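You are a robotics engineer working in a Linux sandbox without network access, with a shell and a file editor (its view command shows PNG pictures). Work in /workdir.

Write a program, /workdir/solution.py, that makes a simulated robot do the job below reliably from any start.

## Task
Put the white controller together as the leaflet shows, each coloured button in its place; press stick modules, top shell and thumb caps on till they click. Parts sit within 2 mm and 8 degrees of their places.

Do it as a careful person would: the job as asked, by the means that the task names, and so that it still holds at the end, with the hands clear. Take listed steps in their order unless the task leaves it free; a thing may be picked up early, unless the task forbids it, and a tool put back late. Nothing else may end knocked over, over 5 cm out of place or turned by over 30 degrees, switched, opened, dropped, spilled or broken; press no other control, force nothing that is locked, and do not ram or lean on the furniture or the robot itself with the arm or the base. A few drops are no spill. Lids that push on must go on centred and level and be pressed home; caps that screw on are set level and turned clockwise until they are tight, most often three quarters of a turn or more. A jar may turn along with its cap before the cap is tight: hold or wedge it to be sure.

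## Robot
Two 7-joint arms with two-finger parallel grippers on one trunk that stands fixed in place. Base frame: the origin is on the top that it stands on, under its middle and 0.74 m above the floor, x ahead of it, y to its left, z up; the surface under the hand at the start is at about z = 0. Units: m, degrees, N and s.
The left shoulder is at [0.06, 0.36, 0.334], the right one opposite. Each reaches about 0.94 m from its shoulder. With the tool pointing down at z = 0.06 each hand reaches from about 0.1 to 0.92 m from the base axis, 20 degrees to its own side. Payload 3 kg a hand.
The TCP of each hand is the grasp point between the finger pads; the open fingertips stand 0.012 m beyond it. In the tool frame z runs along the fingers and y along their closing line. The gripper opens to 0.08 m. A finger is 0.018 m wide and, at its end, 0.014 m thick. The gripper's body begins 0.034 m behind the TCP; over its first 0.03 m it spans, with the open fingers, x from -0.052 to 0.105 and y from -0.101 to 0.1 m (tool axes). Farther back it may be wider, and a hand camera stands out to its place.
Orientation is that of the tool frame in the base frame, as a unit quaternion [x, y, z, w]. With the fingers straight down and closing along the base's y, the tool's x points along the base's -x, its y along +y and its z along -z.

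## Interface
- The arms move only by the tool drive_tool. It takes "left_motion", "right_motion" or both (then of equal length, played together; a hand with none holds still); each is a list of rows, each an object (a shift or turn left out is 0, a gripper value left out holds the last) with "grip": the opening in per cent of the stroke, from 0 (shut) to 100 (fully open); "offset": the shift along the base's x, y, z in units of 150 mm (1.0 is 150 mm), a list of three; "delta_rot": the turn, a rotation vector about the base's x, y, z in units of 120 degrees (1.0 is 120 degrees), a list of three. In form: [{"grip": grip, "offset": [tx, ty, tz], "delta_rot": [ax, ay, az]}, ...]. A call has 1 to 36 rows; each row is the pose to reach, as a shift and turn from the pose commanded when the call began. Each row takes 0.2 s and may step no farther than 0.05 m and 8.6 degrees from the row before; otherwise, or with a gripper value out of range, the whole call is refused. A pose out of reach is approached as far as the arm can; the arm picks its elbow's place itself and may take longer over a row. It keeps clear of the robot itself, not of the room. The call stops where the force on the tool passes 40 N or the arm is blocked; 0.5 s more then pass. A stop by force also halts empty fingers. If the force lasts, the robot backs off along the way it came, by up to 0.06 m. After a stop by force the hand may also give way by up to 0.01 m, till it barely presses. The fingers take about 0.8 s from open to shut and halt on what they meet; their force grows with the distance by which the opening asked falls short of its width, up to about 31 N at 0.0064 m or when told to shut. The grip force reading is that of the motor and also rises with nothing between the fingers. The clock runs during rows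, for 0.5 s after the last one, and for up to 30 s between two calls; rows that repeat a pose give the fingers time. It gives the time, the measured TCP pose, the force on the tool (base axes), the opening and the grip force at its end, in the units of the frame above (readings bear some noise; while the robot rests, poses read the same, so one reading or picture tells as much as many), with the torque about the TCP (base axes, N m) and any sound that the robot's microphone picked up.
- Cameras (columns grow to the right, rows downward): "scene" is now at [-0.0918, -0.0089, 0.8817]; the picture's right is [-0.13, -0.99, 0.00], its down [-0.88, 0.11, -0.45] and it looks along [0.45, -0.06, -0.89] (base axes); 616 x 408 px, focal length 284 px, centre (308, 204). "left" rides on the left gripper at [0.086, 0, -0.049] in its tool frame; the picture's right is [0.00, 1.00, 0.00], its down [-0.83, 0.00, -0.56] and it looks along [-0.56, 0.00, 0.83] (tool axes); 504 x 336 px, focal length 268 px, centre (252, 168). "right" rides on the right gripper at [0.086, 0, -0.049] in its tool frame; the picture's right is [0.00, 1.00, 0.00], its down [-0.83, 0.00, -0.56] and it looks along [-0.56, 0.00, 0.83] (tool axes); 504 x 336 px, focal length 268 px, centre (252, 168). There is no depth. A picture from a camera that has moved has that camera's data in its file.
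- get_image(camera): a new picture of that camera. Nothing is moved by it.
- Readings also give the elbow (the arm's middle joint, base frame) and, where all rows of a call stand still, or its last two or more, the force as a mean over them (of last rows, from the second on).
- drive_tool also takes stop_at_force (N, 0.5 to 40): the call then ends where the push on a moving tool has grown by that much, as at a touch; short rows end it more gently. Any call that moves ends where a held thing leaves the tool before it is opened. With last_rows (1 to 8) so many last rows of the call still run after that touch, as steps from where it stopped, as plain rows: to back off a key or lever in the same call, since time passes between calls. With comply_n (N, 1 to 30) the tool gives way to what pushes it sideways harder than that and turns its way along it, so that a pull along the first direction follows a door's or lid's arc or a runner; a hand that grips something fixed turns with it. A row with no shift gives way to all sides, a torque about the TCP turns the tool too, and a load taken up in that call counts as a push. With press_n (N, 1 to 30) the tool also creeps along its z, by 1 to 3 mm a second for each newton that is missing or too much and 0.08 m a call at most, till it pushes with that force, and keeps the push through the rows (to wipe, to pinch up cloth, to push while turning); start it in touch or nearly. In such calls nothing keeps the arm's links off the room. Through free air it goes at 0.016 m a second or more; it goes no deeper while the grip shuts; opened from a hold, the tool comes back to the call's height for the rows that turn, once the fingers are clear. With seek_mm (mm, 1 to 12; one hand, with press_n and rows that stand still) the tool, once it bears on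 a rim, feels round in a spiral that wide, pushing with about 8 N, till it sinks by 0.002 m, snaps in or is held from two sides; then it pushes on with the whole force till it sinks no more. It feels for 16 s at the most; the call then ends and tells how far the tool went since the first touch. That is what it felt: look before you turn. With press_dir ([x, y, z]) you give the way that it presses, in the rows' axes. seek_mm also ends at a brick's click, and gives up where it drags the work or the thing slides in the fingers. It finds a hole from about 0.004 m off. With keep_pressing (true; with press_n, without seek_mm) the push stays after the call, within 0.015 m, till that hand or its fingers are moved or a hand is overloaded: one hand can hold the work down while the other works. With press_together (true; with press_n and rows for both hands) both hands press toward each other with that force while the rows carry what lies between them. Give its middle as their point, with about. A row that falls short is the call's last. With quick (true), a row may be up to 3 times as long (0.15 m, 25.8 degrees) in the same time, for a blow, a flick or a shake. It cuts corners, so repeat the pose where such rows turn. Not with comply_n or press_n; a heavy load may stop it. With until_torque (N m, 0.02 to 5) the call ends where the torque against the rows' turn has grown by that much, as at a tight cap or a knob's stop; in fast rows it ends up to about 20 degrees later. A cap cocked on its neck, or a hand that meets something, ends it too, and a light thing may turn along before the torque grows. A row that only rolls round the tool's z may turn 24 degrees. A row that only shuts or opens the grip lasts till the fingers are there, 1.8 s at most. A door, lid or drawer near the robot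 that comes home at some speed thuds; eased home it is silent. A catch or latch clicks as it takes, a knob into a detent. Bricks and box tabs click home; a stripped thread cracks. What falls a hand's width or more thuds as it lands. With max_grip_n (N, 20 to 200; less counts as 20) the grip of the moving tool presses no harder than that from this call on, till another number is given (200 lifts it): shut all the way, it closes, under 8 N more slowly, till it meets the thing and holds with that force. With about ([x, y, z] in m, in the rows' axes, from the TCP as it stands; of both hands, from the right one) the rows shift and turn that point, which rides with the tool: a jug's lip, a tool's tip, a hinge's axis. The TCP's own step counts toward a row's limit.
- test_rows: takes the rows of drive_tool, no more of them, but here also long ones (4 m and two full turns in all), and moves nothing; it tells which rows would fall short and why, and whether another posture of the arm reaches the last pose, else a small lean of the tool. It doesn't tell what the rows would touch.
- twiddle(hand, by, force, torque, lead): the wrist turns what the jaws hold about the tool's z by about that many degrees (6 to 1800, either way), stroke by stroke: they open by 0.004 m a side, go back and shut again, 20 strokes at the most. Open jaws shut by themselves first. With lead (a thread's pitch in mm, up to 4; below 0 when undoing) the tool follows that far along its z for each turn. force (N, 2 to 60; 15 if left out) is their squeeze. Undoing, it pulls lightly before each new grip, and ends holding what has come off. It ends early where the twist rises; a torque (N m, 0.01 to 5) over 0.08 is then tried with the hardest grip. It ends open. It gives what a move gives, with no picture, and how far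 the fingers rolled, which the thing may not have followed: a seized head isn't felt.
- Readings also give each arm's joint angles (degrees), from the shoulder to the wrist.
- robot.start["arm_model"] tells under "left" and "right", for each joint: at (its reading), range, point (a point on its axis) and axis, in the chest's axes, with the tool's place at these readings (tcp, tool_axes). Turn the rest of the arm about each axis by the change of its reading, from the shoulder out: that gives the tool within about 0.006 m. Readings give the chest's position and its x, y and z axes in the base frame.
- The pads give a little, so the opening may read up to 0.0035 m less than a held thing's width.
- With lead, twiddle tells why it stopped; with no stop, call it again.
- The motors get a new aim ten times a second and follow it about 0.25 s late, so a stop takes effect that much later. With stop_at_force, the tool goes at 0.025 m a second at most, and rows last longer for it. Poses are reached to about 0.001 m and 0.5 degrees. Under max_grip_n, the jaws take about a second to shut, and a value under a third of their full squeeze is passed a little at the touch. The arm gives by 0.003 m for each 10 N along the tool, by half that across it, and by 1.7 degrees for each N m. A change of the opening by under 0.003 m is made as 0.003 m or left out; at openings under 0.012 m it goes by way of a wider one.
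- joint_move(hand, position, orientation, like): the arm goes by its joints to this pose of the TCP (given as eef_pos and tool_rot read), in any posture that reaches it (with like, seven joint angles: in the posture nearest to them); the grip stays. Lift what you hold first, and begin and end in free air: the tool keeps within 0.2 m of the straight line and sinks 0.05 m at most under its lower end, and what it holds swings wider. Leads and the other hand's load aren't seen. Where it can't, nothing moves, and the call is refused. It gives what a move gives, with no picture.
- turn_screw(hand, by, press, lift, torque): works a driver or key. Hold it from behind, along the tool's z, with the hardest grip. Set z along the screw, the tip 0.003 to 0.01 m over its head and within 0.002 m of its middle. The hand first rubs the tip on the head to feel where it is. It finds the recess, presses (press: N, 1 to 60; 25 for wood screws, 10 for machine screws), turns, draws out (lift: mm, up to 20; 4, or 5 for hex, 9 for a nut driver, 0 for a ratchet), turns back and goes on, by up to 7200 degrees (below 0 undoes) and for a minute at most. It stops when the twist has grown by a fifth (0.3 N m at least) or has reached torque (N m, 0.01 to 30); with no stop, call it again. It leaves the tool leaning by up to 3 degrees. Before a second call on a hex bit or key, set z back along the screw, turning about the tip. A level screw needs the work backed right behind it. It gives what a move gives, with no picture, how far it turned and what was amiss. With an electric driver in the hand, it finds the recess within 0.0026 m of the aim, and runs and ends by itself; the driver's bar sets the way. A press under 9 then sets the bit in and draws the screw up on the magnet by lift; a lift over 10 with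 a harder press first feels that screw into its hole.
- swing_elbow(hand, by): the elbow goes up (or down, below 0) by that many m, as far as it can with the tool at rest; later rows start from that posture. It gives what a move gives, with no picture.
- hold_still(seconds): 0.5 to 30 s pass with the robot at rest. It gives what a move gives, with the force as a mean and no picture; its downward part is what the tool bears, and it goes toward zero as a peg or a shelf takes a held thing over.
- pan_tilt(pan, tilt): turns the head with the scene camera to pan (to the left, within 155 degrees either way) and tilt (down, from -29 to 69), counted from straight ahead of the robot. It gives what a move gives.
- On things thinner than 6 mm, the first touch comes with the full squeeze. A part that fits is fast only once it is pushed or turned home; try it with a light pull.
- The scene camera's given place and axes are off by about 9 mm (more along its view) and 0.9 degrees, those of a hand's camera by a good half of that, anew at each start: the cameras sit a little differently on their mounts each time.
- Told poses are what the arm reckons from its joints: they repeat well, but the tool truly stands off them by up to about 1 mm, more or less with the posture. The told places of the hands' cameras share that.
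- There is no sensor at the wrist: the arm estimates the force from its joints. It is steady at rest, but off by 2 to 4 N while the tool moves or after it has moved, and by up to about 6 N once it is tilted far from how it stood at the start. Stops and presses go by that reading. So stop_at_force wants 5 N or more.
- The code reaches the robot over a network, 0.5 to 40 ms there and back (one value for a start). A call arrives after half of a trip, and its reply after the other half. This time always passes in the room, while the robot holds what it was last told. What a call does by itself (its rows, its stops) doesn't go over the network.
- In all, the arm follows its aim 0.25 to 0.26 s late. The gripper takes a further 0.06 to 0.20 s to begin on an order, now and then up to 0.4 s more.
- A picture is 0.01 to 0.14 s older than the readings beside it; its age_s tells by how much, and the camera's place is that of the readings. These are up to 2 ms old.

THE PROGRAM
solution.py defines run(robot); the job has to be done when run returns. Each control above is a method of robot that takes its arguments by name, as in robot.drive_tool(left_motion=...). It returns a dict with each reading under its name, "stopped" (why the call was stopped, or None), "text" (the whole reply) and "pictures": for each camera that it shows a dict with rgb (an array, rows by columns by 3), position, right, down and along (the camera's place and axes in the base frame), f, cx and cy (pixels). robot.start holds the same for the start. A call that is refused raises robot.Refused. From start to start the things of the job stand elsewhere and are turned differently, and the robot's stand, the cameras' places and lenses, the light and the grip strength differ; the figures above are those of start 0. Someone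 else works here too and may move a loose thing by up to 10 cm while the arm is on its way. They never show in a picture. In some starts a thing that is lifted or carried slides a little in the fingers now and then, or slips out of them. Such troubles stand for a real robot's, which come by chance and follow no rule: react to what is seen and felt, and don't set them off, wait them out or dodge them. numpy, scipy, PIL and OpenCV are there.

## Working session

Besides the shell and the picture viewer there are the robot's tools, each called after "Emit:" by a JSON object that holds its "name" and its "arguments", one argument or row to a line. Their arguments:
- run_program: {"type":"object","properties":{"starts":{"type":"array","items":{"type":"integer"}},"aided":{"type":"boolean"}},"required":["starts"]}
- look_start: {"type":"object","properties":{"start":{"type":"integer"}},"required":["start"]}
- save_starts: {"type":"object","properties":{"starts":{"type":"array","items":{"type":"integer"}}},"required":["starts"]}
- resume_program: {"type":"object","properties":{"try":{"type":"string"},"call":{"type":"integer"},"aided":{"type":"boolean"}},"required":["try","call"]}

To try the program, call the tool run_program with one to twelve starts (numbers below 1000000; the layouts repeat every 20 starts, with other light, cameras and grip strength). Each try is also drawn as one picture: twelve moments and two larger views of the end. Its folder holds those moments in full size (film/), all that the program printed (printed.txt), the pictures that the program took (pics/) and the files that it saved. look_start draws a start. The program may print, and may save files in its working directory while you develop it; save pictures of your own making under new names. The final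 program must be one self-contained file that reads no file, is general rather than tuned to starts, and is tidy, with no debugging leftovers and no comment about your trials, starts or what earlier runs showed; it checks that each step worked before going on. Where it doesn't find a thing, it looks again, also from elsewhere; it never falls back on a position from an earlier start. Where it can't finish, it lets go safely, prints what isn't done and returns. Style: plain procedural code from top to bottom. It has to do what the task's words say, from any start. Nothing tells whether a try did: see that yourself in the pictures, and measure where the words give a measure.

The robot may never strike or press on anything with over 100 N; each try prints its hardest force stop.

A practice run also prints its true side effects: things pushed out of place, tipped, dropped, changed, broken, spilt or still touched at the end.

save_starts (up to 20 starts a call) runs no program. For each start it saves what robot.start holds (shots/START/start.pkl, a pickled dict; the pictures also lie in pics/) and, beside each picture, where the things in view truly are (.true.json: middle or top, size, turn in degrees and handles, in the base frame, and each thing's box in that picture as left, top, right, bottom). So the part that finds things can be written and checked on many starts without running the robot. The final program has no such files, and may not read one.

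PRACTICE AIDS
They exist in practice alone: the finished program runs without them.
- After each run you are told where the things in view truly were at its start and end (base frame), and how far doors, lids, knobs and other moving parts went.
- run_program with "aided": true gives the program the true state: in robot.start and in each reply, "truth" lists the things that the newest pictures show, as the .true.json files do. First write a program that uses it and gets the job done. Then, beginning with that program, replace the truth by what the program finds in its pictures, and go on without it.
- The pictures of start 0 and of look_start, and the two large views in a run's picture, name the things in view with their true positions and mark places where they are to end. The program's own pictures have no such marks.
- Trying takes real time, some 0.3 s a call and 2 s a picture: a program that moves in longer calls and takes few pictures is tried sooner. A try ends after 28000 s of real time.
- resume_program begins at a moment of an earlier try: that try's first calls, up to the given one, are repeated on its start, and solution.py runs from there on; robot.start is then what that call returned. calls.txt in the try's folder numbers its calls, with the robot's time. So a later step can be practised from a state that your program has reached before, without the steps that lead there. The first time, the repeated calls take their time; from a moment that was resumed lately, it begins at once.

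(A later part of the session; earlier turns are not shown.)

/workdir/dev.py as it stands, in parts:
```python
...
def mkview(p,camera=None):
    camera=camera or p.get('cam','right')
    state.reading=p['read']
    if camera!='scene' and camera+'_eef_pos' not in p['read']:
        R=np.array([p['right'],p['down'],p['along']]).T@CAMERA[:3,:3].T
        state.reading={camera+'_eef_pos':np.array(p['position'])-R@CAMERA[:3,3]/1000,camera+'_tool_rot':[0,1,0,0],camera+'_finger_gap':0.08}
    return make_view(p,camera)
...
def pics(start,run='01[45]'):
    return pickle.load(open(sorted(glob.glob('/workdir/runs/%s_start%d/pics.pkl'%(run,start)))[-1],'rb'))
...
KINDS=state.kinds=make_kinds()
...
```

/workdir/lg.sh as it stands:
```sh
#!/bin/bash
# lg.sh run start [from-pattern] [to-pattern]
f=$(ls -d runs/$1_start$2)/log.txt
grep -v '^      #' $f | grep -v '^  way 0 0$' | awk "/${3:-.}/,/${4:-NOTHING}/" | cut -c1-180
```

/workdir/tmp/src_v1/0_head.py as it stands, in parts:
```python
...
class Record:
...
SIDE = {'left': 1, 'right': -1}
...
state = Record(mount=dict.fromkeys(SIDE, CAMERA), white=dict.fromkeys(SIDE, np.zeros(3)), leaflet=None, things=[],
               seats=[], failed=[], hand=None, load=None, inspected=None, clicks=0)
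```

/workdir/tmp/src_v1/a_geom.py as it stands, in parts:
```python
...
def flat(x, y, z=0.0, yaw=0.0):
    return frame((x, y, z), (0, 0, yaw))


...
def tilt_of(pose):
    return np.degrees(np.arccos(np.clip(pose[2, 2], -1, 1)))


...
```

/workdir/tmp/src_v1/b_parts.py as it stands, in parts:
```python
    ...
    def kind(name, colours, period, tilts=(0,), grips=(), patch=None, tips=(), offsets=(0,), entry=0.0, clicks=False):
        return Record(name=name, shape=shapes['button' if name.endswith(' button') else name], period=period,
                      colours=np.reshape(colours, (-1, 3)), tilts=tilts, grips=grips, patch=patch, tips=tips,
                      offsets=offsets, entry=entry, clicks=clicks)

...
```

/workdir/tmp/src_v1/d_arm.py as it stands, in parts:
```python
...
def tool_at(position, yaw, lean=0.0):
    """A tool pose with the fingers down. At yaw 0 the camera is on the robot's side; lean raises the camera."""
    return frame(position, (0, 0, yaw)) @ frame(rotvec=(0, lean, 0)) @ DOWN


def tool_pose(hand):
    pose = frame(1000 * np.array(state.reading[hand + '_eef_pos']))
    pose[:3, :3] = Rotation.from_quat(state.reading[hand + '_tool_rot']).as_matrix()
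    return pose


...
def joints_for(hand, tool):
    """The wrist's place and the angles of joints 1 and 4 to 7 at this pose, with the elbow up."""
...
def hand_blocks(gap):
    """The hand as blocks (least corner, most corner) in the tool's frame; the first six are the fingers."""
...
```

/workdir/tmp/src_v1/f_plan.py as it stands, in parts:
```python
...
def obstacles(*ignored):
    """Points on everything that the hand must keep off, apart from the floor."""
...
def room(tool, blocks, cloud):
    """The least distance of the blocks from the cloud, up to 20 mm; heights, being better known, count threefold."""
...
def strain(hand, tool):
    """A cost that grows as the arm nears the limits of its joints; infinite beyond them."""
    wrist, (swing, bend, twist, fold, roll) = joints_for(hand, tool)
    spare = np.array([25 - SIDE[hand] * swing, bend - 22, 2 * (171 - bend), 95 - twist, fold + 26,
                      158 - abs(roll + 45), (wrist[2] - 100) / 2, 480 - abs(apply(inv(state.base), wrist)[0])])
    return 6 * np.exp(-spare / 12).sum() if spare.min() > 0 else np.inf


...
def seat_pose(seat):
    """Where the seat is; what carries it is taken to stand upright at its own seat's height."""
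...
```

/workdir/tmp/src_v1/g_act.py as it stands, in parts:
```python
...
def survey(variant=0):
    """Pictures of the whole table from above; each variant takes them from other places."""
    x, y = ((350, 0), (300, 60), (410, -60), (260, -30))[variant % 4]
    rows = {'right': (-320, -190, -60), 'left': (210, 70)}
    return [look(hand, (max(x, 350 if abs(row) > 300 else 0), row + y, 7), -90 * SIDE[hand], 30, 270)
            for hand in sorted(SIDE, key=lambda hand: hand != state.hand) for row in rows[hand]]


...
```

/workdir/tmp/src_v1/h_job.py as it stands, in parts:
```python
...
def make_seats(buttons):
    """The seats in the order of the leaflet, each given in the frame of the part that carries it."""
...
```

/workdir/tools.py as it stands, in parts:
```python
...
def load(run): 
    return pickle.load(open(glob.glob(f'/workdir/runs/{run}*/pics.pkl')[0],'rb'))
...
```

```bash
cd /workdir; echo == 0; grep found runs/018_start0/log.txt | head -16; awk '/STEP motor t=123/,/held firm/' runs/018_start0/log.txt | grep -v found| cut -c1-250 | head -30;  for s in 4 6; do echo == $s; awk '/STEP board/,/found/' runs/018_start$s/log.txt | cut -c1-250 | head -32; done
```

```text
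== 0
  found top shell [397.47 210.14  16.1 ] tilt 0 score 0.82
  found orange button [ 455.96 -117.93   15.45] tilt 0 score 0.78
  found board [271.83 226.12  10.  ] tilt 0 score 0.77
  found teal button [403.32  69.43  15.45] tilt 0 score 0.75
  found battery [453.92 -49.9   10.95] tilt 0 score 0.75
  found purple button [387.88  34.29  15.45] tilt 0 score 0.73
  found module [ 299.78 -137.44   15.43] tilt 89 score 0.68
  found yellow button [397.   100.55  15.45] tilt 0 score 0.66
  found direction pad [ 195.88 -236.1     8.15] tilt 0 score 0.62
  found cap [ 256.86 -149.86   14.15] tilt 0 score 0.61
  found module [ 322.48 -180.52   14.86] tilt 90 score 0.59
  found button pad [ 483.65 -223.78    5.55] tilt 12 score 0.59
  found motor [399.22 -95.09  18.7 ] tilt 0 score 0.55
  found motor [472.08  46.02  10.68] tilt 0 score 0.52
  found cap [310.24 134.7   14.15] tilt 0 score 0.51
  found orange button [ 455.74 -118.03   15.84] tilt 0 score 0.82
STEP motor t=123
  plan right direct [472.08  46.03  21.93   0.     0.     0.     6.83] 30
  way 0 0
      #74 r drive  [511.9  50.5  70.4] err [ 0.1 -0.3 -0. ] F [0.0, -0.9, -1.2] gap 30.0 [ 45  33  -3 113   2  33  34] 
      #76 r drive  [472.   45.9  42.4] err [-0.1 -0.1 -0. ] F [1.0, 0.5, -1.2] gap 30.0 [ 47  33  -2 120   2  27  36] 
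  seen motor [467.66  46.92  19.09] moved [-4.42  0.9   8.41] tilt 0.0 yaw 64 score 0.54
  plan right direct [467.66  46.92  30.34   0.     0.     0.     3.83] 30
  way 0 0
      #78 r drive  [467.8  46.4  60.2] err [ 0.1 -0.5 -0.1] F [0.2, -0.3, -1.3] gap 30.0 [ 48  30  -3 121   3  28  39] 
      #79 r drive  [467.7  46.4  60.2] err [ 0.  -0.5 -0.1] F [0.1, -0.3, -1.2] gap 30.0 [ 48  30  -3 121   3  28  39] 
      #80 r drive {'stop_at_force': 8} [467.5  46.8  35.2] err [-0.2 -0.1 -0.1] F [-0.5, -0.4, -1.2] gap 30.0 [ 48  34  -2 120   3  26  39] 
      #81 r drive {'stop_at_force': 8} [467.4  46.5  30.7] err [-0.3 -0.4  0.4] F [-1.2, -1.4, -0.9] gap 30.0 [ 48  34  -2 120   3  26  39] 
      #82 r drive  [467.4  46.5  30.8] err [-0.3 -0.4  0.5] F [-1.1, -1.0, -0.6] gap 18.5 [ 48  34  -2 120   3  26  39] 
      #83 r drive  [467.6  46.8  40.4] err [-0.1 -0.1  0.1] F [0.1, -0.1, -2.1] gap 18.5 [ 48  33  -2 120   3  27  39] 
  way 0 0
      #84 r drive  [425.1  50.9  69.1] err [101.5 -10.8  -6.2] F [-0.1, -0.3, -0.8] gap 11.5 [ 42  26   6 127  -6  27   7] {'stopped': 'stopped in r', 'stopped in row 9 (right ': 'the held thing left the tool; the commanded pose is now the measured o
  LOST
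      #85 r drive  [425.1  51.   69.1] err [0.  0.1 0. ] F [0.2, 0.1, -0.7] gap 29.6 [ 42  26   6 127  -6  27   7] 
      #86 r drive  [424.5  50.8  80.9] err [-0.6 -0.1 -0.2] F [0.6, -0.5, -0.9] gap 29.6 [ 42  25   6 127  -6  28   7] 
  way 0 0
      #87 r drive  [ 349.7 -229.5  190.8] err [-0.3  0.3 -0. ] F [0.3, 0.0, -3.1] gap 79.9 [ 30 -16   6 158 -27  59 -37] 
  way 0 0
      #89 r drive  [299.7 -99.3 190.5] err [-0.3  0.5 -0.3] F [0.3, 0.8, -2.3] gap 79.9 [ 39  -6  16 146 -17  65 -25] 
  way 0 0
      #91 r drive  [299.5  30.2 191.3] err [-0.5 -0.   0.5] F [-0.4, 0.8, -1.9] gap 79.9 [ 44  12  20 124 -17  73 -16] 
  way 0 0
      #93 r drive  [ 499.9 -300.5  419.7] err [-0.1 -0.5 -0.3] F [0.1, 0.3, -1.7] gap 79.9 [ 19 -21 -10 128  -4  73 -34] 
  way 0 0
      #94 l drive  [299.3 239.7 190.8] err [-0.7 -0.1 -0. ] F [-0.2, 0.1, 0.2] gap 79.9 [ 25 -26  16 166 -19  59 -39] 
  way 0 0
== 4
STEP board t=270
  plan right direct [238.46 150.98  19.75   0.     0.     0.   176.46] 56.3
  way 0 0
      #165 r drive  [198.6 153.5  61.3] err [0.1 0.  0.2] F [-0.7, -2.2, 0.6] gap 56.5 [ 49  28  24 129 -25  27 -84] 
      #167 r drive  [238.6 151.3  32.8] err [ 0.1  0.3 -0.3] F [-1.7, -1.6, 1.6] gap 56.5 [ 47  33  21 126 -28  25 -86] 
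  seen board [258.86 148.15  10.28] moved [ 0.42 -1.82  0.28] tilt 0.0 yaw -4 score 0.38
  plan right direct [238.9  149.47  20.03   0.     0.     0.   175.58] 56.3
      #169 r drive  [239.6 149.7  32.6] err [ 0.7  0.2 -0.5] F [-2.5, -1.0, 1.7] gap 56.5 [ 47  33  21 126 -27  25 -86] 
      #170 r drive {'stop_at_force': 8} [239.  149.2  24.9] err [ 0.1 -0.3 -0.1] F [-1.5, -2.7, 1.9] gap 56.5 [ 48  34  20 126 -28  24 -85] 
      #171 r drive {'stop_at_force': 8} [239.  149.4  19.9] err [ 0.1 -0.1 -0.1] F [0.0, -2.0, 1.4] gap 56.5 [ 48  35  20 126 -29  24 -85] 
      #172 r drive  [238.9 149.4  19.9] err [ 0.  -0.1 -0.1] F [-0.3, -2.3, 1.0] gap 45.1 [ 48  35  20 126 -29  24 -85] 
      #173 r drive  [239.1 149.5  29.8] err [ 0.2  0.  -0.2] F [-0.7, -0.5, 0.7] gap 45.1 [ 47  33  20 126 -28  24 -85] 
  way 0 0
      #174 r drive  [338.7  90.6  78.5] err [ 0.3  0.5 -0.2] F [-1.2, 0.0, 1.5] gap 45.1 [ 50  23   7 131  -6  26 -27] 
      #176 r drive  [337.8  50.   51. ] err [-0.4 -0.1  0.3] F [-0.8, -3.6, 2.1] gap 45.1 [ 49  23   6 137  -7  20 -28] 
  held firm 0.51 [-0.09 -0.17 -0.42] [-0.91 -0.24 -1.17] slid 0.52 [-0.01 -0.17 -0.58] [-1.51 -0.2  -1.19]
  carrier lower shell 0.49 [-0.41 -0.1   0.03] -0.14
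      #178 r drive {'stop_at_force': 7} [337.9  50.4  33.2] err [-0.3  0.3 13.2] F [0.4, -0.6, 2.2] gap 45.1 [ 49  26   6 136  -8  18 -28] {'stopped': 'stopped in r', 'stopped in row 11 (right': 'the force on the tool changed by as much as was asked;
      #179 r drive  [337.8  50.4  33.2] err [-0.1  0.   0. ] F [0.5, -0.3, 1.5] gap 54.2 [ 49  26   6 136  -8  18 -28] 
      #180 r drive  [338.6  50.3  45.2] err [ 0.7 -0.1 -0. ] F [-1.0, -4.1, 0.4] gap 54.2 [ 49  24   6 137  -8  20 -28] 
      #181 r drive  [338.3  49.8  59.7] err [ 0.4 -0.6 -0.5] F [1.0, -1.0, 0.3] gap 54.2 [ 48  22   7 137  -7  21 -28] 
  way 0 0
      #182 r drive  [ 350.1 -229.8  190.1] err [ 0.1 -0.  -0.7] F [-1.1, -2.2, 3.1] gap 80.0 [ 38 -16  -2 158 -29  59 -35] 
  way 0 0
      #184 r drive  [ 300.  -100.3  189.9] err [ 0.  -0.5 -0.9] F [0.1, -0.6, 2.2] gap 80.0 [ 46  -6   8 147 -18  65 -24] 
  way 0 0
      #186 r drive  [299.8  29.8 190.2] err [-0.2 -0.4 -0.6] F [0.0, -3.3, 1.8] gap 80.0 [ 50  12  13 124 -16  73 -17] 
  way 0 0
      #188 r drive  [ 500.3 -300.7  419.7] err [ 0.3 -0.7 -0.3] F [-1.5, -1.1, 1.6] gap 80.0 [ 27 -22 -17 128  -7  74 -32] 
  way 0 0
      #189 l drive  [298.9 239.7 190.6] err [-1.1 -0.1 -0.2] F [1.5, -0.3, 0.5] gap 80.0 [ 24 -26  17 166 -19  59 -39] 
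  way 0 0
== 6
STEP board t=266
  plan right direct [272.43 229.54  20.41   0.     0.     0.    90.09] 56.3
  way 0 0
      #173 r drive  [271.8 268.5  61.5] err [-0.6 -1.  -0.2] F [-0.2, 0.4, -0.3] gap 56.4 [ 67  42   5 100  -5  39 -16] 
      #175 r drive  [271.5 229.   33.7] err [-0.9 -0.5 -0. ] F [0.2, -0.2, 0.9] gap 56.4 [ 67  40   3 109  -4  32 -18] 
  seen board [273.09 209.28  10.49] moved [ 0.41 -0.26 -0.16] tilt 0.0 yaw -91 score 0.30
  plan right direct [273.22 229.28  20.24   0.     0.     0.    89.  ] 56.3
      #177 r drive  [272.7 228.8  33.7] err [-0.5 -0.5 -0. ] F [0.0, -0.2, -0.3] gap 56.4 [ 67  40   3 108  -4  32 -17] 
      #178 r drive {'stop_at_force': 8} [272.4 228.8  25.1] err [-0.8 -0.5 -0.1] F [-0.2, -0.5, 0.7] gap 56.4 [ 67  41   3 108  -4  31 -17] 
      #179 r drive {'stop_at_force': 8} [273.5 229.5  24.8] err [-0.5 -0.3 -0.6] F [-0.6, -0.5, 0.7] gap 56.4 [ 67  41   3 108  -4  31 -17] 
      #180 r drive {'stop_at_force': 8} [273.2 229.5  20. ] err [-0.8 -0.3 -0.4] F [-0.5, -0.1, 1.0] gap 56.4 [ 67  42   3 108  -4  31 -17] 
      #181 r drive  [273.2 229.5  20. ] err [-0.8 -0.3 -0.4] F [-0.4, -0.2, 1.1] gap 45.2 [ 67  42   3 108  -4  31 -17] 
      #182 r drive  [272.9 229.3  29.6] err [-1.1 -0.5 -0.8] F [0.2, 0.4, 0.0] gap 45.2 [ 67  40   3 108  -4  31 -17] 
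  way 0 0
      #183 r drive  [337.   89.3  78.7] err [-0.9 -0.2 -0.1] F [0.4, -1.2, -1.2] gap 45.2 [ 54  22   4 132  -3  26 -29] 
      #185 r drive  [337.   48.9  50.3] err [-0.8 -0.6 -0.5] F [0.0, 0.5, -0.9] gap 45.2 [ 54  23   2 137  -2  20 -33] 
  held firm 0.51 [-0.2  -0.   -0.67] [-0.55  0.03 -0.54] slid 0.53 [-0.09 -0.01 -0.82] [-1.02  0.03 -0.6 ]
  carrier lower shell 0.53 [-0.21 -0.11  0.27] -0.12
      #187 r drive {'stop_at_force': 7} [337.7  49.6  33.2] err [-0.1  0.1 13.3] F [0.0, 0.3, 0.6] gap 45.2 [ 54  26   2 136  -2  18 -32] {'stopped': 'stopped in r', 'stopped in row 11 (right': 'the force on the tool changed by as much as was asked; 
      #188 r drive  [336.7  49.4  33. ] err [-1.  -0.2 -0.2] F [-0.2, 0.7, -0.1] gap 54.2 [ 54  26   2 137  -2  17 -32] 
      #189 r drive  [336.6  49.2  44.4] err [-1.1 -0.4 -0.8] F [-0.7, 0.8, -0.9] gap 54.2 [ 54  24   2 137  -2  19 -32] 
      #190 r drive  [336.5  48.9  60.1] err [-1.2 -0.7 -0.1] F [0.4, -0.2, 0.2] gap 54.2 [ 54  22   2 138  -2  21 -32] 
  way 0 0
      #191 r drive  [ 349.3 -230.6  190.6] err [-0.7 -0.8 -0.2] F [0.3, 0.2, -0.4] gap 80.0 [ 44 -16  -8 158 -30  60 -34] 
  way 0 0
      #193 r drive  [ 299.1 -100.3  190. ] err [-0.9 -0.5 -0.8] F [0.6, -0.5, 0.5] gap 80.0 [ 53  -6   2 147 -18  65 -24] 
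  way 0 0
      #195 r drive  [299.3  29.8 190.6] err [-0.7 -0.4 -0.2] F [0.9, -0.5, -0.7] gap 80.0 [ 61  11   3 124 -14  72 -19] 
  way 0 0
      #197 r drive  [ 499.7 -301.1  419.6] err [-0.3 -1.1 -0.4] F [-0.3, 0.1, 0.1] gap 80.0 [ 35 -23 -24 128  -9  74 -29] 
  way 0 0
      #198 l drive  [299.2 240.3 190.5] err [-0.8  0.5 -0.3] F [-0.2, -1.9, -0.6] gap 80.0 [ 21 -26  20 166 -17  58 -40] 
```

```bash
cd /workdir; ./lg.sh 018 15 | grep -v found; grep -A30 'STEP board' runs/018_start0/log.txt | grep found | head
```

```text
shells [(array([339.47,  32.92,   7.  ]), np.float64(-89.43842849102748), np.float64(0.4488559766026024))]
cal left [337.47  30.5    7.1 ] -89.83301218074462 0.6694417134434895
leaflet [519.96  28.     1.07] 0.6847367779465686
dots 0.9490494693105187 (0, 1, 2, 3) 0.36930326466756475
cal right [337.75  30.03   7.01] -90.10336876874342 0.6234709693390273
STEP battery t=82
  plan right direct [423.07  82.4   23.01   0.     0.     0.   133.75] 56
  seen battery [423.05  81.73  11.01] moved [-0.02 -0.67  0.  ] tilt 0.0 yaw 43 score 0.75
  plan right direct [423.05  81.73  23.01   0.     0.     0.   133.44] 56
  held firm 0.79 [-0.62 -0.04  0.02] [ 0.   -0.21 -0.01] slid 0.82 [-1.51 -0.07  0.66] [ 0.07 -0.48  0.02]
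  carrier lower shell 0.58 [0.21 0.07 0.31] -0.03
  carrier lower shell 0.59 [ 0.11 -0.53 -0.24] -0.13
  CHECK battery 0.83 [-0.27 -0.33  0.09] [ 0.73 -0.31 -0.17] False
STEP motor t=142
  plan right direct [394.68  25.08  30.01   0.     0.     0.   184.6 ] 30
  seen motor [394.74  25.15  18.83] moved [0.06 0.07 0.07] tilt 0.0 yaw 106 score 0.59
  plan right direct [394.74  25.15  30.08   0.     0.     0.   195.69] 30
  held firm 0.67 [-0.32 -0.06 -0.02] [0.08 0.19 0.34] slid 0.69 [-0.58 -0.1   0.49] [0.16 1.29 0.28]
  carrier lower shell 0.64 [-0.48 -0.27  0.17] -0.07
  carrier lower shell 0.65 [ 0.22 -0.11 -0.01] 0.08
  CHECK motor 0.60 [-0.11 -0.34  0.4 ] [-0.52 -0.56  0.51] False
STEP motor t=182
  plan right direct [441.64 -96.49  30.01   0.     0.     0.   -29.53] 30
  seen motor [440.72 -95.89  18.98] moved [-0.92  0.6   0.23] tilt 0.0 yaw 33 score 0.60
  plan right direct [440.72 -95.89  30.23   0.     0.     0.   -27.3 ] 30
  held firm 0.66 [-0.31 -0.17 -0.01] [-0.01  0.26 -0.6 ] slid 0.72 [-0.31 -0.18  0.42] [ 0.02  1.92 -1.08]
  carrier lower shell 0.59 [ 0.29  0.28 -0.08] 0.08
  carrier lower shell 0.60 [0.14 0.18 0.12] 0.14
  CHECK motor 0.64 [-0.22  0.67  0.75] [ 0.12 -0.45 -0.47] False
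STEP board t=219
  plan right direct [291.72 252.25  19.81   0.     0.     0.    99.35] 56.3
  seen board [295.8  232.06  10.33] moved [ 0.61 -0.5   0.27] tilt 0.0 yaw -81 score 0.44
  plan right direct [292.37 251.76  20.08   0.     0.     0.    99.23] 56.3
  held firm 0.59 [-0.29  0.16 -0.43] [-0.72  0.09 -0.12] slid 0.59 [-0.24  0.16 -0.52] [-1.    0.14 -0.11]
  carrier lower shell 0.53 [-0.09 -0.1   0.04] 0.04
  carrier lower shell 0.59 [-0.2  -0.01 -0.1 ] 0.07
  CHECK board 0.57 [-0.08  0.17 -0.43] [-0.07  0.09 -0.09] False
STEP module t=252
  plan right move [327.59 -87.79  27.36  -0.    39.     0.    52.53] 26
  seen module [328.24 -87.1   14.96] moved [-0.12 -0.3  -0.13] tilt 89.2 yaw 51 score 0.62
  plan right move [327.47 -88.09  27.18   0.    39.     0.    52.21] 26
  put down [ 428.55 -196.29   22.97    0.    -32.      0.    150.  ] tilt 18.229137239002405
  held firm 0.70 [-0.14 -0.1  -0.02] [-0.01  0.01 -0.01] slid 0.73 [ 0.82 -0.02 -0.58] [-0.15  0.72  0.01]
  plan left direct [ 312.94 -149.88   25.01    0.      0.      0.   -179.15] 26
  seen module [ 312.79 -149.58   18.23] moved [-0.15  0.31  0.22] tilt 0.0 yaw 0 score 0.51
  plan left direct [ 312.79 -149.58   25.23    0.      0.      0.   -179.85] 26
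  held firm 0.61 [-0.21 -0.14  0.05] [-0.02 -0.09  0.11] slid 0.63 [-0.8  -0.06  0.51] [-0.25 -0.1  -0.05]
  carrier board 0.62 [0.2  0.29 0.25] 0.24
  carrier board 0.64 [ 0.17 -0.36  0.02] -0.01
  CHECK module 0.64 [-0.57 -0.12 -0.85] [-0.16  0.91  0.01] True
STEP module t=317
  plan left direct [ 420.48 -191.54   25.23    0.      0.      0.   -209.7 ] 26
  seen module [ 421.21 -192.13   18.5 ] moved [ 0.73 -0.59  0.27] tilt 0.0 yaw 61 score 0.40
  plan left direct [ 421.21 -192.13   25.5     0.      0.      0.   -209.31] 26
  held firm 0.42 [ 1.38 -0.14  0.07] [ 0.03  0.04 -0.04] slid 0.59 [-0.74 -0.13  1.04] [ 0.12 -5.73 -0.34]
  carrier board 0.65 [-0.35 -0.02  0.2 ] 0.02
  held firm 0.56 [0.07 0.01 0.  ] [ 0.03  0.02 -0.25] slid 0.60 [ 0.74 -0.01  0.16] [ 0.12  2.41 -0.2 ]
  carrier board 0.61 [0.01 1.13 0.02] -0.58
  held firm 0.57 [-0.09 -0.    0.01] [ 0.03 -0.   -0.14] slid 0.59 [ 0.58 -0.02  0.25] [ 0.09  2.65 -0.08]
  carrier board 0.61 [-0.26  0.89 -0.02] -0.18
  held firm 0.57 [ 0.01 -0.01  0.01] [ 0.02  0.   -0.08] slid 0.60 [ 0.59 -0.03  0.46] [0.1  3.25 0.02]
  carrier board 0.59 [ 0.09  0.29 -0.17] 0.04
  held firm 0.56 [-0.04 -0.    0.01] [0.   0.01 0.03] slid 0.59 [0.7  0.01 0.26] [-0.01  2.89  0.04]
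  carrier board 0.57 [-0.44 -0.23  0.09] -0.45
  held firm 0.57 [0.01 0.02 0.01] [ 0.01 -0.   -0.05] slid 0.60 [0.68 0.04 0.15] [ 0.01  2.2  -0.08]
  carrier board 0.61 [-0.36  0.39 -0.03] -0.29
  held firm 0.57 [-0.04 -0.02  0.01] [-0.01 -0.    0.12] slid 0.60 [ 0.69 -0.    0.42] [-0.05  3.52  0.06]
  carrier board 0.59 [ 0.11 -0.   -0.16] -0.01
  put down [ 433.36 -209.9    26.32    0.      5.72    0.      0.  ] tilt 0.149568854883779
  held firm 0.58 [-0.12  0.05  0.02] [-0.07  0.02  0.34] slid 0.70 [0.21 0.12 1.18] [-0.35  5.25  0.21]
  put down [ 431.85 -209.96   27.51   -0.      0.47    0.     -0.  ] tilt 0.1843205516378793
  held firm 0.70 [-0.03 -0.02  0.01] [-0.01  0.02  0.13] slid 0.70 [-0.23  0.    0.18] [-0.05  0.12  0.07]
  plan left direct [ 432.15 -209.07   25.41    0.      0.      0.      0.71] 26
  seen module [ 431.75 -208.94   18.41] moved [-0.4   0.13  0.  ] tilt 0.0 yaw -90 score 0.68
  plan left direct [ 431.75 -208.94   25.41    0.      0.      0.      0.29] 26
  held firm 0.56 [ 0.65 -0.15  0.06] [ 0.01 -0.08 -0.02] slid 0.59 [-0.44 -0.15 -0.02] [-0.02 -3.47  0.15]
  carrier board 0.66 [-0.3   0.09  0.19] -0.21
  carrier board 0.64 [ 0.19 -0.85 -0.03] 1.07
  CHECK module 0.67 [ 0.08  0.57 -0.5 ] [ 2.09 -0.08 -0.59] True
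STEP direction pad t=432
  plan left direct [ 437.13 -300.45   16.96    0.      0.      0.   -113.74] 34
  seen direction pad [ 436.08 -300.07    8.77] moved [-1.04  0.38  0.56] tilt 0.0 yaw 66 score 0.62
  plan left direct [ 436.08 -300.07   17.52    0.      0.      0.   -113.73] 34
  held firm 0.47 [ 1.38 -0.04  0.15] [-0.04  0.08 -0.31] slid 0.52 [ 0.34 -0.06  1.01] [ 0.11  0.3  -0.27]
  carrier board 0.66 [-0.05  0.11 -0.05] 0.02
  carrier board 0.69 [ 0.2  -0.13  0.15] -0.05
  CHECK direction pad 0.62 [-0.49  0.19 -0.6 ] [ 0.33  0.47 -0.54] False
STEP button pad t=465
  plan left direct [ 235.77 -207.38   22.01    0.      0.      0.   -103.88] 49.4
  seen button pad [ 235.53 -207.59   10.83] moved [-0.24 -0.21  0.67] tilt 0.0 yaw 77 score 0.41
  plan left direct [ 235.53 -207.59   22.68    0.      0.      0.   -103.22] 49.4
  held firm 0.70 [-0.17 -0.16 -0.04] [ 0.54  0.54 -0.45] slid 0.71 [ 0.18 -0.2  -0.28] [ 0.84  0.95 -0.31]
  carrier board 0.66 [-0.12 -0.5  -0.05] -0.01
  carrier board 0.68 [ 0.14 -0.27 -0.05] 0.16
  CHECK button pad 0.70 [-0.1   0.31 -0.76] [-0.01  0.22 -0.88] False
STEP teal button t=495
  plan left direct [421.31 -31.35  26.01   0.     0.     0.   -89.91] 19
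  seen teal button [420.31 -27.24  16.08] moved [-0.99  0.61  0.57] tilt 0.0 yaw -0 score 0.47
  plan left direct [420.29 -30.74  26.58   0.     0.     0.   -90.36] 19
  held firm 0.67 [0.23 0.02 0.05] [-0.   -0.09  0.  ] slid 0.81 [-1.29  0.11  1.17] [-0.25 -0.07  0.  ]
  carrier button pad 0.60 [-0.01 -0.27 -0.03] -0.14
  carrier button pad 0.67 [-0.29  0.16 -0.14] 1.14
  CHECK teal button 0.64 [-0.04  0.47 -0.62] [ 0.89 -0.34 -0.09] False
STEP yellow button t=525
  plan left direct [ 376.15 -145.88   26.01    0.      0.      0.    -30.35] 19
  seen yellow button [ 372.29 -143.71   15.91] moved [-0.84  0.4   0.4 ] tilt 0.0 yaw -0 score 0.58
  plan left direct [ 375.31 -145.49   26.41    0.      0.      0.    -30.44] 19
  held firm 0.73 [-2.5  -0.05 -0.1 ] [ 0.    0.05 -0.01] slid 0.79 [-0.28  0.09 -2.01] [-0.27 -3.84 -0.01]
  carrier button pad 0.61 [ 0.06 -0.16  0.05] 0.17
  carrier button pad 0.40 [-0.32  0.29  0.11] -0.68
  CHECK yellow button 0.54 [-0.77  0.54 -1.43] [0.41 0.36 0.12] False
  plan left direct [354.68 -13.56  42.95   0.     0.     0.   -45.52] 19
  seen yellow button [352.34 -10.9   32.41] moved [ 0.07  0.24 -0.04] tilt 0.5 yaw -15 score 0.42
  plan left direct [354.77 -13.31  42.91   0.     0.     0.   -45.11] 19
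  held firm 0.75 [-0.45 -0.17 -0.02] [-0.    0.05 -0.  ] slid 0.76 [-0.08  0.02 -0.13] [-0.21  0.97 -0.  ]
  carrier button pad 0.66 [-0.61  0.96 -0.08] -0.55
  carrier button pad 0.65 [-0.17  0.06  0.11] -0.20
  CHECK yellow button 0.61 [-0.2   0.05 -1.21] [1.21 1.34 0.15] False
STEP purple button t=588
  plan left direct [407.73 -60.37  26.01   0.     0.     0.   -44.99] 19
  seen purple button [404.44 -57.66  16.11] moved [-0.81  0.23  0.6 ] tilt 0.0 yaw -0 score 0.64
  plan left direct [406.91 -60.15  26.61   0.     0.     0.   -45.24] 19
  held firm 0.78 [-0.14 -0.09  0.02] [ 0.   -0.    0.01] slid 0.84 [-0.86 -0.07  0.77] [ 0.22  1.59 -0.  ]
  carrier button pad 0.69 [0.2  0.49 0.23] -0.01
  carrier button pad 0.66 [ 0.15  0.16 -0.16] 0.01
  CHECK purple button 0.57 [ 0.27 -0.56 -1.06] [-0.58 -0.96  0.11] False
STEP orange button t=620
  plan left move [490.03  14.86  13.53   0.     0.     0.    -2.98] 19
  seen orange button [482.78  14.36   3.86] moved [-0.26 -0.87  0.24] tilt 84.9 yaw 178 score 0.53
  plan left move [489.78  14.15  13.64   0.     0.     0.    -1.72] 19
  put down [ 415.36 -114.19   22.54   -0.     -5.14    0.    -90.  ] tilt 90.00000000000001
  held firm 0.36 [-0.97  0.1  -0.05] [ 0.   -0.04  0.03] slid 0.59 [ 4.71 -0.14 -3.71] [-0.01  2.18 -0.13]
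  put down [ 369.99 -157.33   21.52   -0.     -7.33    0.   -120.  ] tilt 90.0
  held firm 0.56 [0.01 0.03 0.01] [-0.    0.04 -0.04] slid 0.62 [ 0.61 -0.03 -0.27] [-0.01  1.01 -0.08]
  plan left move [ 378.06 -142.68   26.43    0.    -32.      0.   -119.95] 19
  seen orange button [ 372.54 -152.32   11.74] moved [-3.03 -5.31 -3.05] tilt 89.3 yaw -119 score 0.60
  plan left move [ 370.15 -156.71   22.91    0.     51.      0.   -118.47] 19
  put down [ 385.28 -148.22   23.42    0.    -32.      0.   -180.  ] tilt 6.326038702893344
  held firm 0.77 [0.29 0.03 0.02] [-0.01  0.    0.06] slid 0.76 [-0.13  0.05  0.29] [-0.07  0.67  0.06]
  plan left direct [ 372.47 -147.1    29.67    0.      0.      0.   -179.97] 19
  seen orange button [ 375.43 -147.29   16.17] moved [-0.54 -0.19  0.  ] tilt 0.0 yaw 0 score 0.71
  plan left direct [ 371.93 -147.32   29.67    0.      0.      0.   -179.63] 19
  held firm 0.74 [ 0.35 -0.1   0.01] [-0.01  0.02 -0.  ] slid 0.80 [-0.62 -0.1   1.11] [ 0.01  1.75 -0.  ]
  carrier button pad 0.65 [0.44 0.1  0.16] -0.02
  carrier button pad 0.53 [ 0.12 -1.36 -0.49] 0.04
  CHECK orange button 0.61 [-0.29 -0.77 -0.77] [-1.79  0.8  -0.01] False
STEP top shell t=720
  plan left direct [419.57 210.54  25.01   0.     0.     0.   -89.89] 68
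  seen top shell [396.88 210.26  16.5 ] moved [-0.18 -0.23  0.34] tilt 0.0 yaw -90 score 0.67
  plan left direct [419.38 210.33  25.35   0.     0.     0.   -89.82] 68
  held firm 0.74 [ 0.12 -0.11 -0.27] [-0.17  0.37 -0.31] slid 0.74 [ 0.14 -0.11 -0.29] [-0.18  0.38 -0.31]
  carrier lower shell 0.72 [ 0.24  0.22 -0.07] -0.27
  CHECK top shell 0.77 [0.33 0.09 0.75] [ 0.01  0.17 -0.06] True
STEP cap t=759
  plan left direct [257.18 -99.7   25.01   0.     0.     0.   -90.17] 29
  seen cap [256.53 -99.51  14.48] moved [-0.65  0.19  0.27] tilt 0.0 yaw 1 score 0.67
  plan left direct [256.53 -99.51  25.28   0.     0.     0.   -88.77] 29
  held firm 0.60 [ 0.75 -0.12  0.07] [-0.12  0.13  0.01] slid 0.69 [0.2  0.14 0.64] [-1.06  0.71 -0.  ]
  carrier top shell 0.76 [0.01 0.3  0.02] -0.08
  carrier top shell 0.77 [ 0.19 -0.08 -0.27] 0.05
  CHECK cap 0.70 [ 0.49 -0.56  0.03] [ 0.63 -0.05  0.12] True
STEP cap t=793
  plan left direct [ 270.15 -140.66   25.01    0.      0.      0.    -90.06] 29
  seen cap [ 269.45 -140.73   14.23] moved [-0.7  -0.07  0.02] tilt 0.0 yaw 1 score 0.76
  plan left direct [ 269.45 -140.73   25.03    0.      0.      0.    -89.03] 29
  held firm 0.55 [ 0.81 -0.05  0.05] [-0.09  0.02 -0.02] slid 0.66 [-0.24  0.05  1.04] [-0.59  0.67 -0.02]
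  carrier top shell 0.79 [-0.21 -0.19  0.07] 0.02
  carrier top shell 0.82 [ 0.01 -0.19  0.11] -0.07
  CHECK cap 0.66 [-0.08  0.7   0.38] [0.62 0.03 0.22] True
  found teal button [403.32  69.43  15.52] tilt 0 score 0.87
  found purple button [388.24  34.31  15.52] tilt 0 score 0.82
  found orange button [ 455.79 -118.03   15.52] tilt 0 score 0.78
  found top shell [397.59 210.36  16.17] tilt 0 score 0.73
  found board [271.95 226.35  10.07] tilt 0 score 0.65
  found yellow button [397.07 100.11  15.52] tilt 0 score 0.64
  found module [ 322.43 -180.74   15.91] tilt 91 score 0.63
  found button pad [ 481.57 -223.71    8.47] tilt 15 score 0.63
  found direction pad [ 195.62 -236.11    8.22] tilt 0 score 0.61
  found module [ 299.57 -137.35   15.28] tilt 90 score 0.55
```

```bash
cd /workdir; cat >> dev.py <<'E'
def restore(p):
    state.mount.update(p['mount']); state.white=dict(p['white']); state.base=p['base']; state.leaflet=p['leaflet']; state.load=None
    state.things=[]
    for n,pose,seated,held in p['things']:
        t=Record(kind=KINDS[n],pose=pose,seated=seated); state.things.append(t)
        if held is not None: t.held=held; state.load=t
    state.reading=p['read']; state.aim={h:tool_pose(h) for h in SIDE}; state.hand=p['cam']; state.failed=[]
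    state.seats=make_seats([KINDS[c+' button'] for c in ('teal','yellow','purple','orange')])
    for t in state.things[1:]:
        if t.seated:
            s=min((s for s in state.seats if s.kind is t.kind and not s.filled),key=lambda s:norm(seat_pose(s)[:3,3]-t.pose[:3,3])); s.filled=t
    return mkview(p)
def P_(run,s): return pickle.load(open('/workdir/runs/%s_start%d/pics.pkl'%(run,s),'rb'))
E
cat > t4.py <<'E'
from dev import *
P=P_('018',0); restore(P[-1])
th=[t for t in state.things if t.kind.name=='board'][0]; seat=state.seats[3]
print(th.pose, tilt_of(th.pose))
cloud=obstacles(th)
for hand in SIDE:
  for turn,width in th.kind.grips:
    for off in (20,-20):
      hold=flat(0,0,0,turn-90)@tool_at((off,0,12.8),0)
      print(hand,turn,off,'pick',strain(hand,th.pose@hold),room(th.pose@hold,hand_blocks(56),cloud),joints_for(hand,th.pose@hold)[1],'place',strain(hand,seat_pose(seat)@hold),room(seat_pose(seat)@hold,hand_blocks(51),cloud))
P=load('015_start20') if False else survey(0)
print(P[0]['truth'][:3])
E
python t4.py
```

```text
[[ -0.64  -0.77   0.   271.94]
 [  0.77  -0.64   0.   226.17]
 [  0.     0.     1.     7.02]
 [  0.     0.     0.     1.  ]] 0.0
left 90 20 pick inf 5.622200310812405 [ -30.88  179.9     0.41  -14.31 -200.  ] place 0.3573879240811899 1.5
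left 90 -20 pick inf 20.0 [ -33.66  174.32    0.19   -8.86 -197.  ] place 0.5570328906824062 1.5
left 270 20 pick inf 20.0 [-33.66 174.32   0.19  -8.86 -17.  ] place inf 1.5
left 270 -20 pick inf 5.622200310812344 [-30.88 179.9    0.41 -14.31 -20.  ] place inf 1.5
right 90 20 pick 0.08993148990338036 5.622200310812405 [ 71.86 105.94   1.34  31.56 -59.  ] place inf 1.5
right 90 -20 pick 0.10017184767627187 20.0 [ 68.68 110.86   1.15  29.08 -62.  ] place inf 1.5
right 270 20 pick inf 20.0 [ 68.68 110.86   1.15  29.08 118.  ] place 0.20679248710276882 1.5
right 270 -20 pick inf 5.622200310812344 [ 72.35 105.87   4.82  31.51 118.  ] place 0.2920146262546142 1.5
[{'name': 'rumble motor', 'centre': [0.468, 0.047, 0.019], 'size': [0.02, 0.02, 0.024], 'yaw': 63.0, 'tilt': 0, 'foot_top_z': [0.007, 0.031]}, {'name': 'rumble motor', 'centre': [0.399, -0.095, 0.019], 'size': [0.02, 0.02, 0.024], 'yaw': -167.0, 'tilt': 0, 'foot_top_z': [0.007, 0.031]}, {'name': 'controller battery', 'centre': [0.454, -0.05, 0.011], 'size': [0.046, 0.03, 0.008], 'yaw': -166.0, 'tilt': 0, 'foot_top_z': [0.007, 0.015]}]
```

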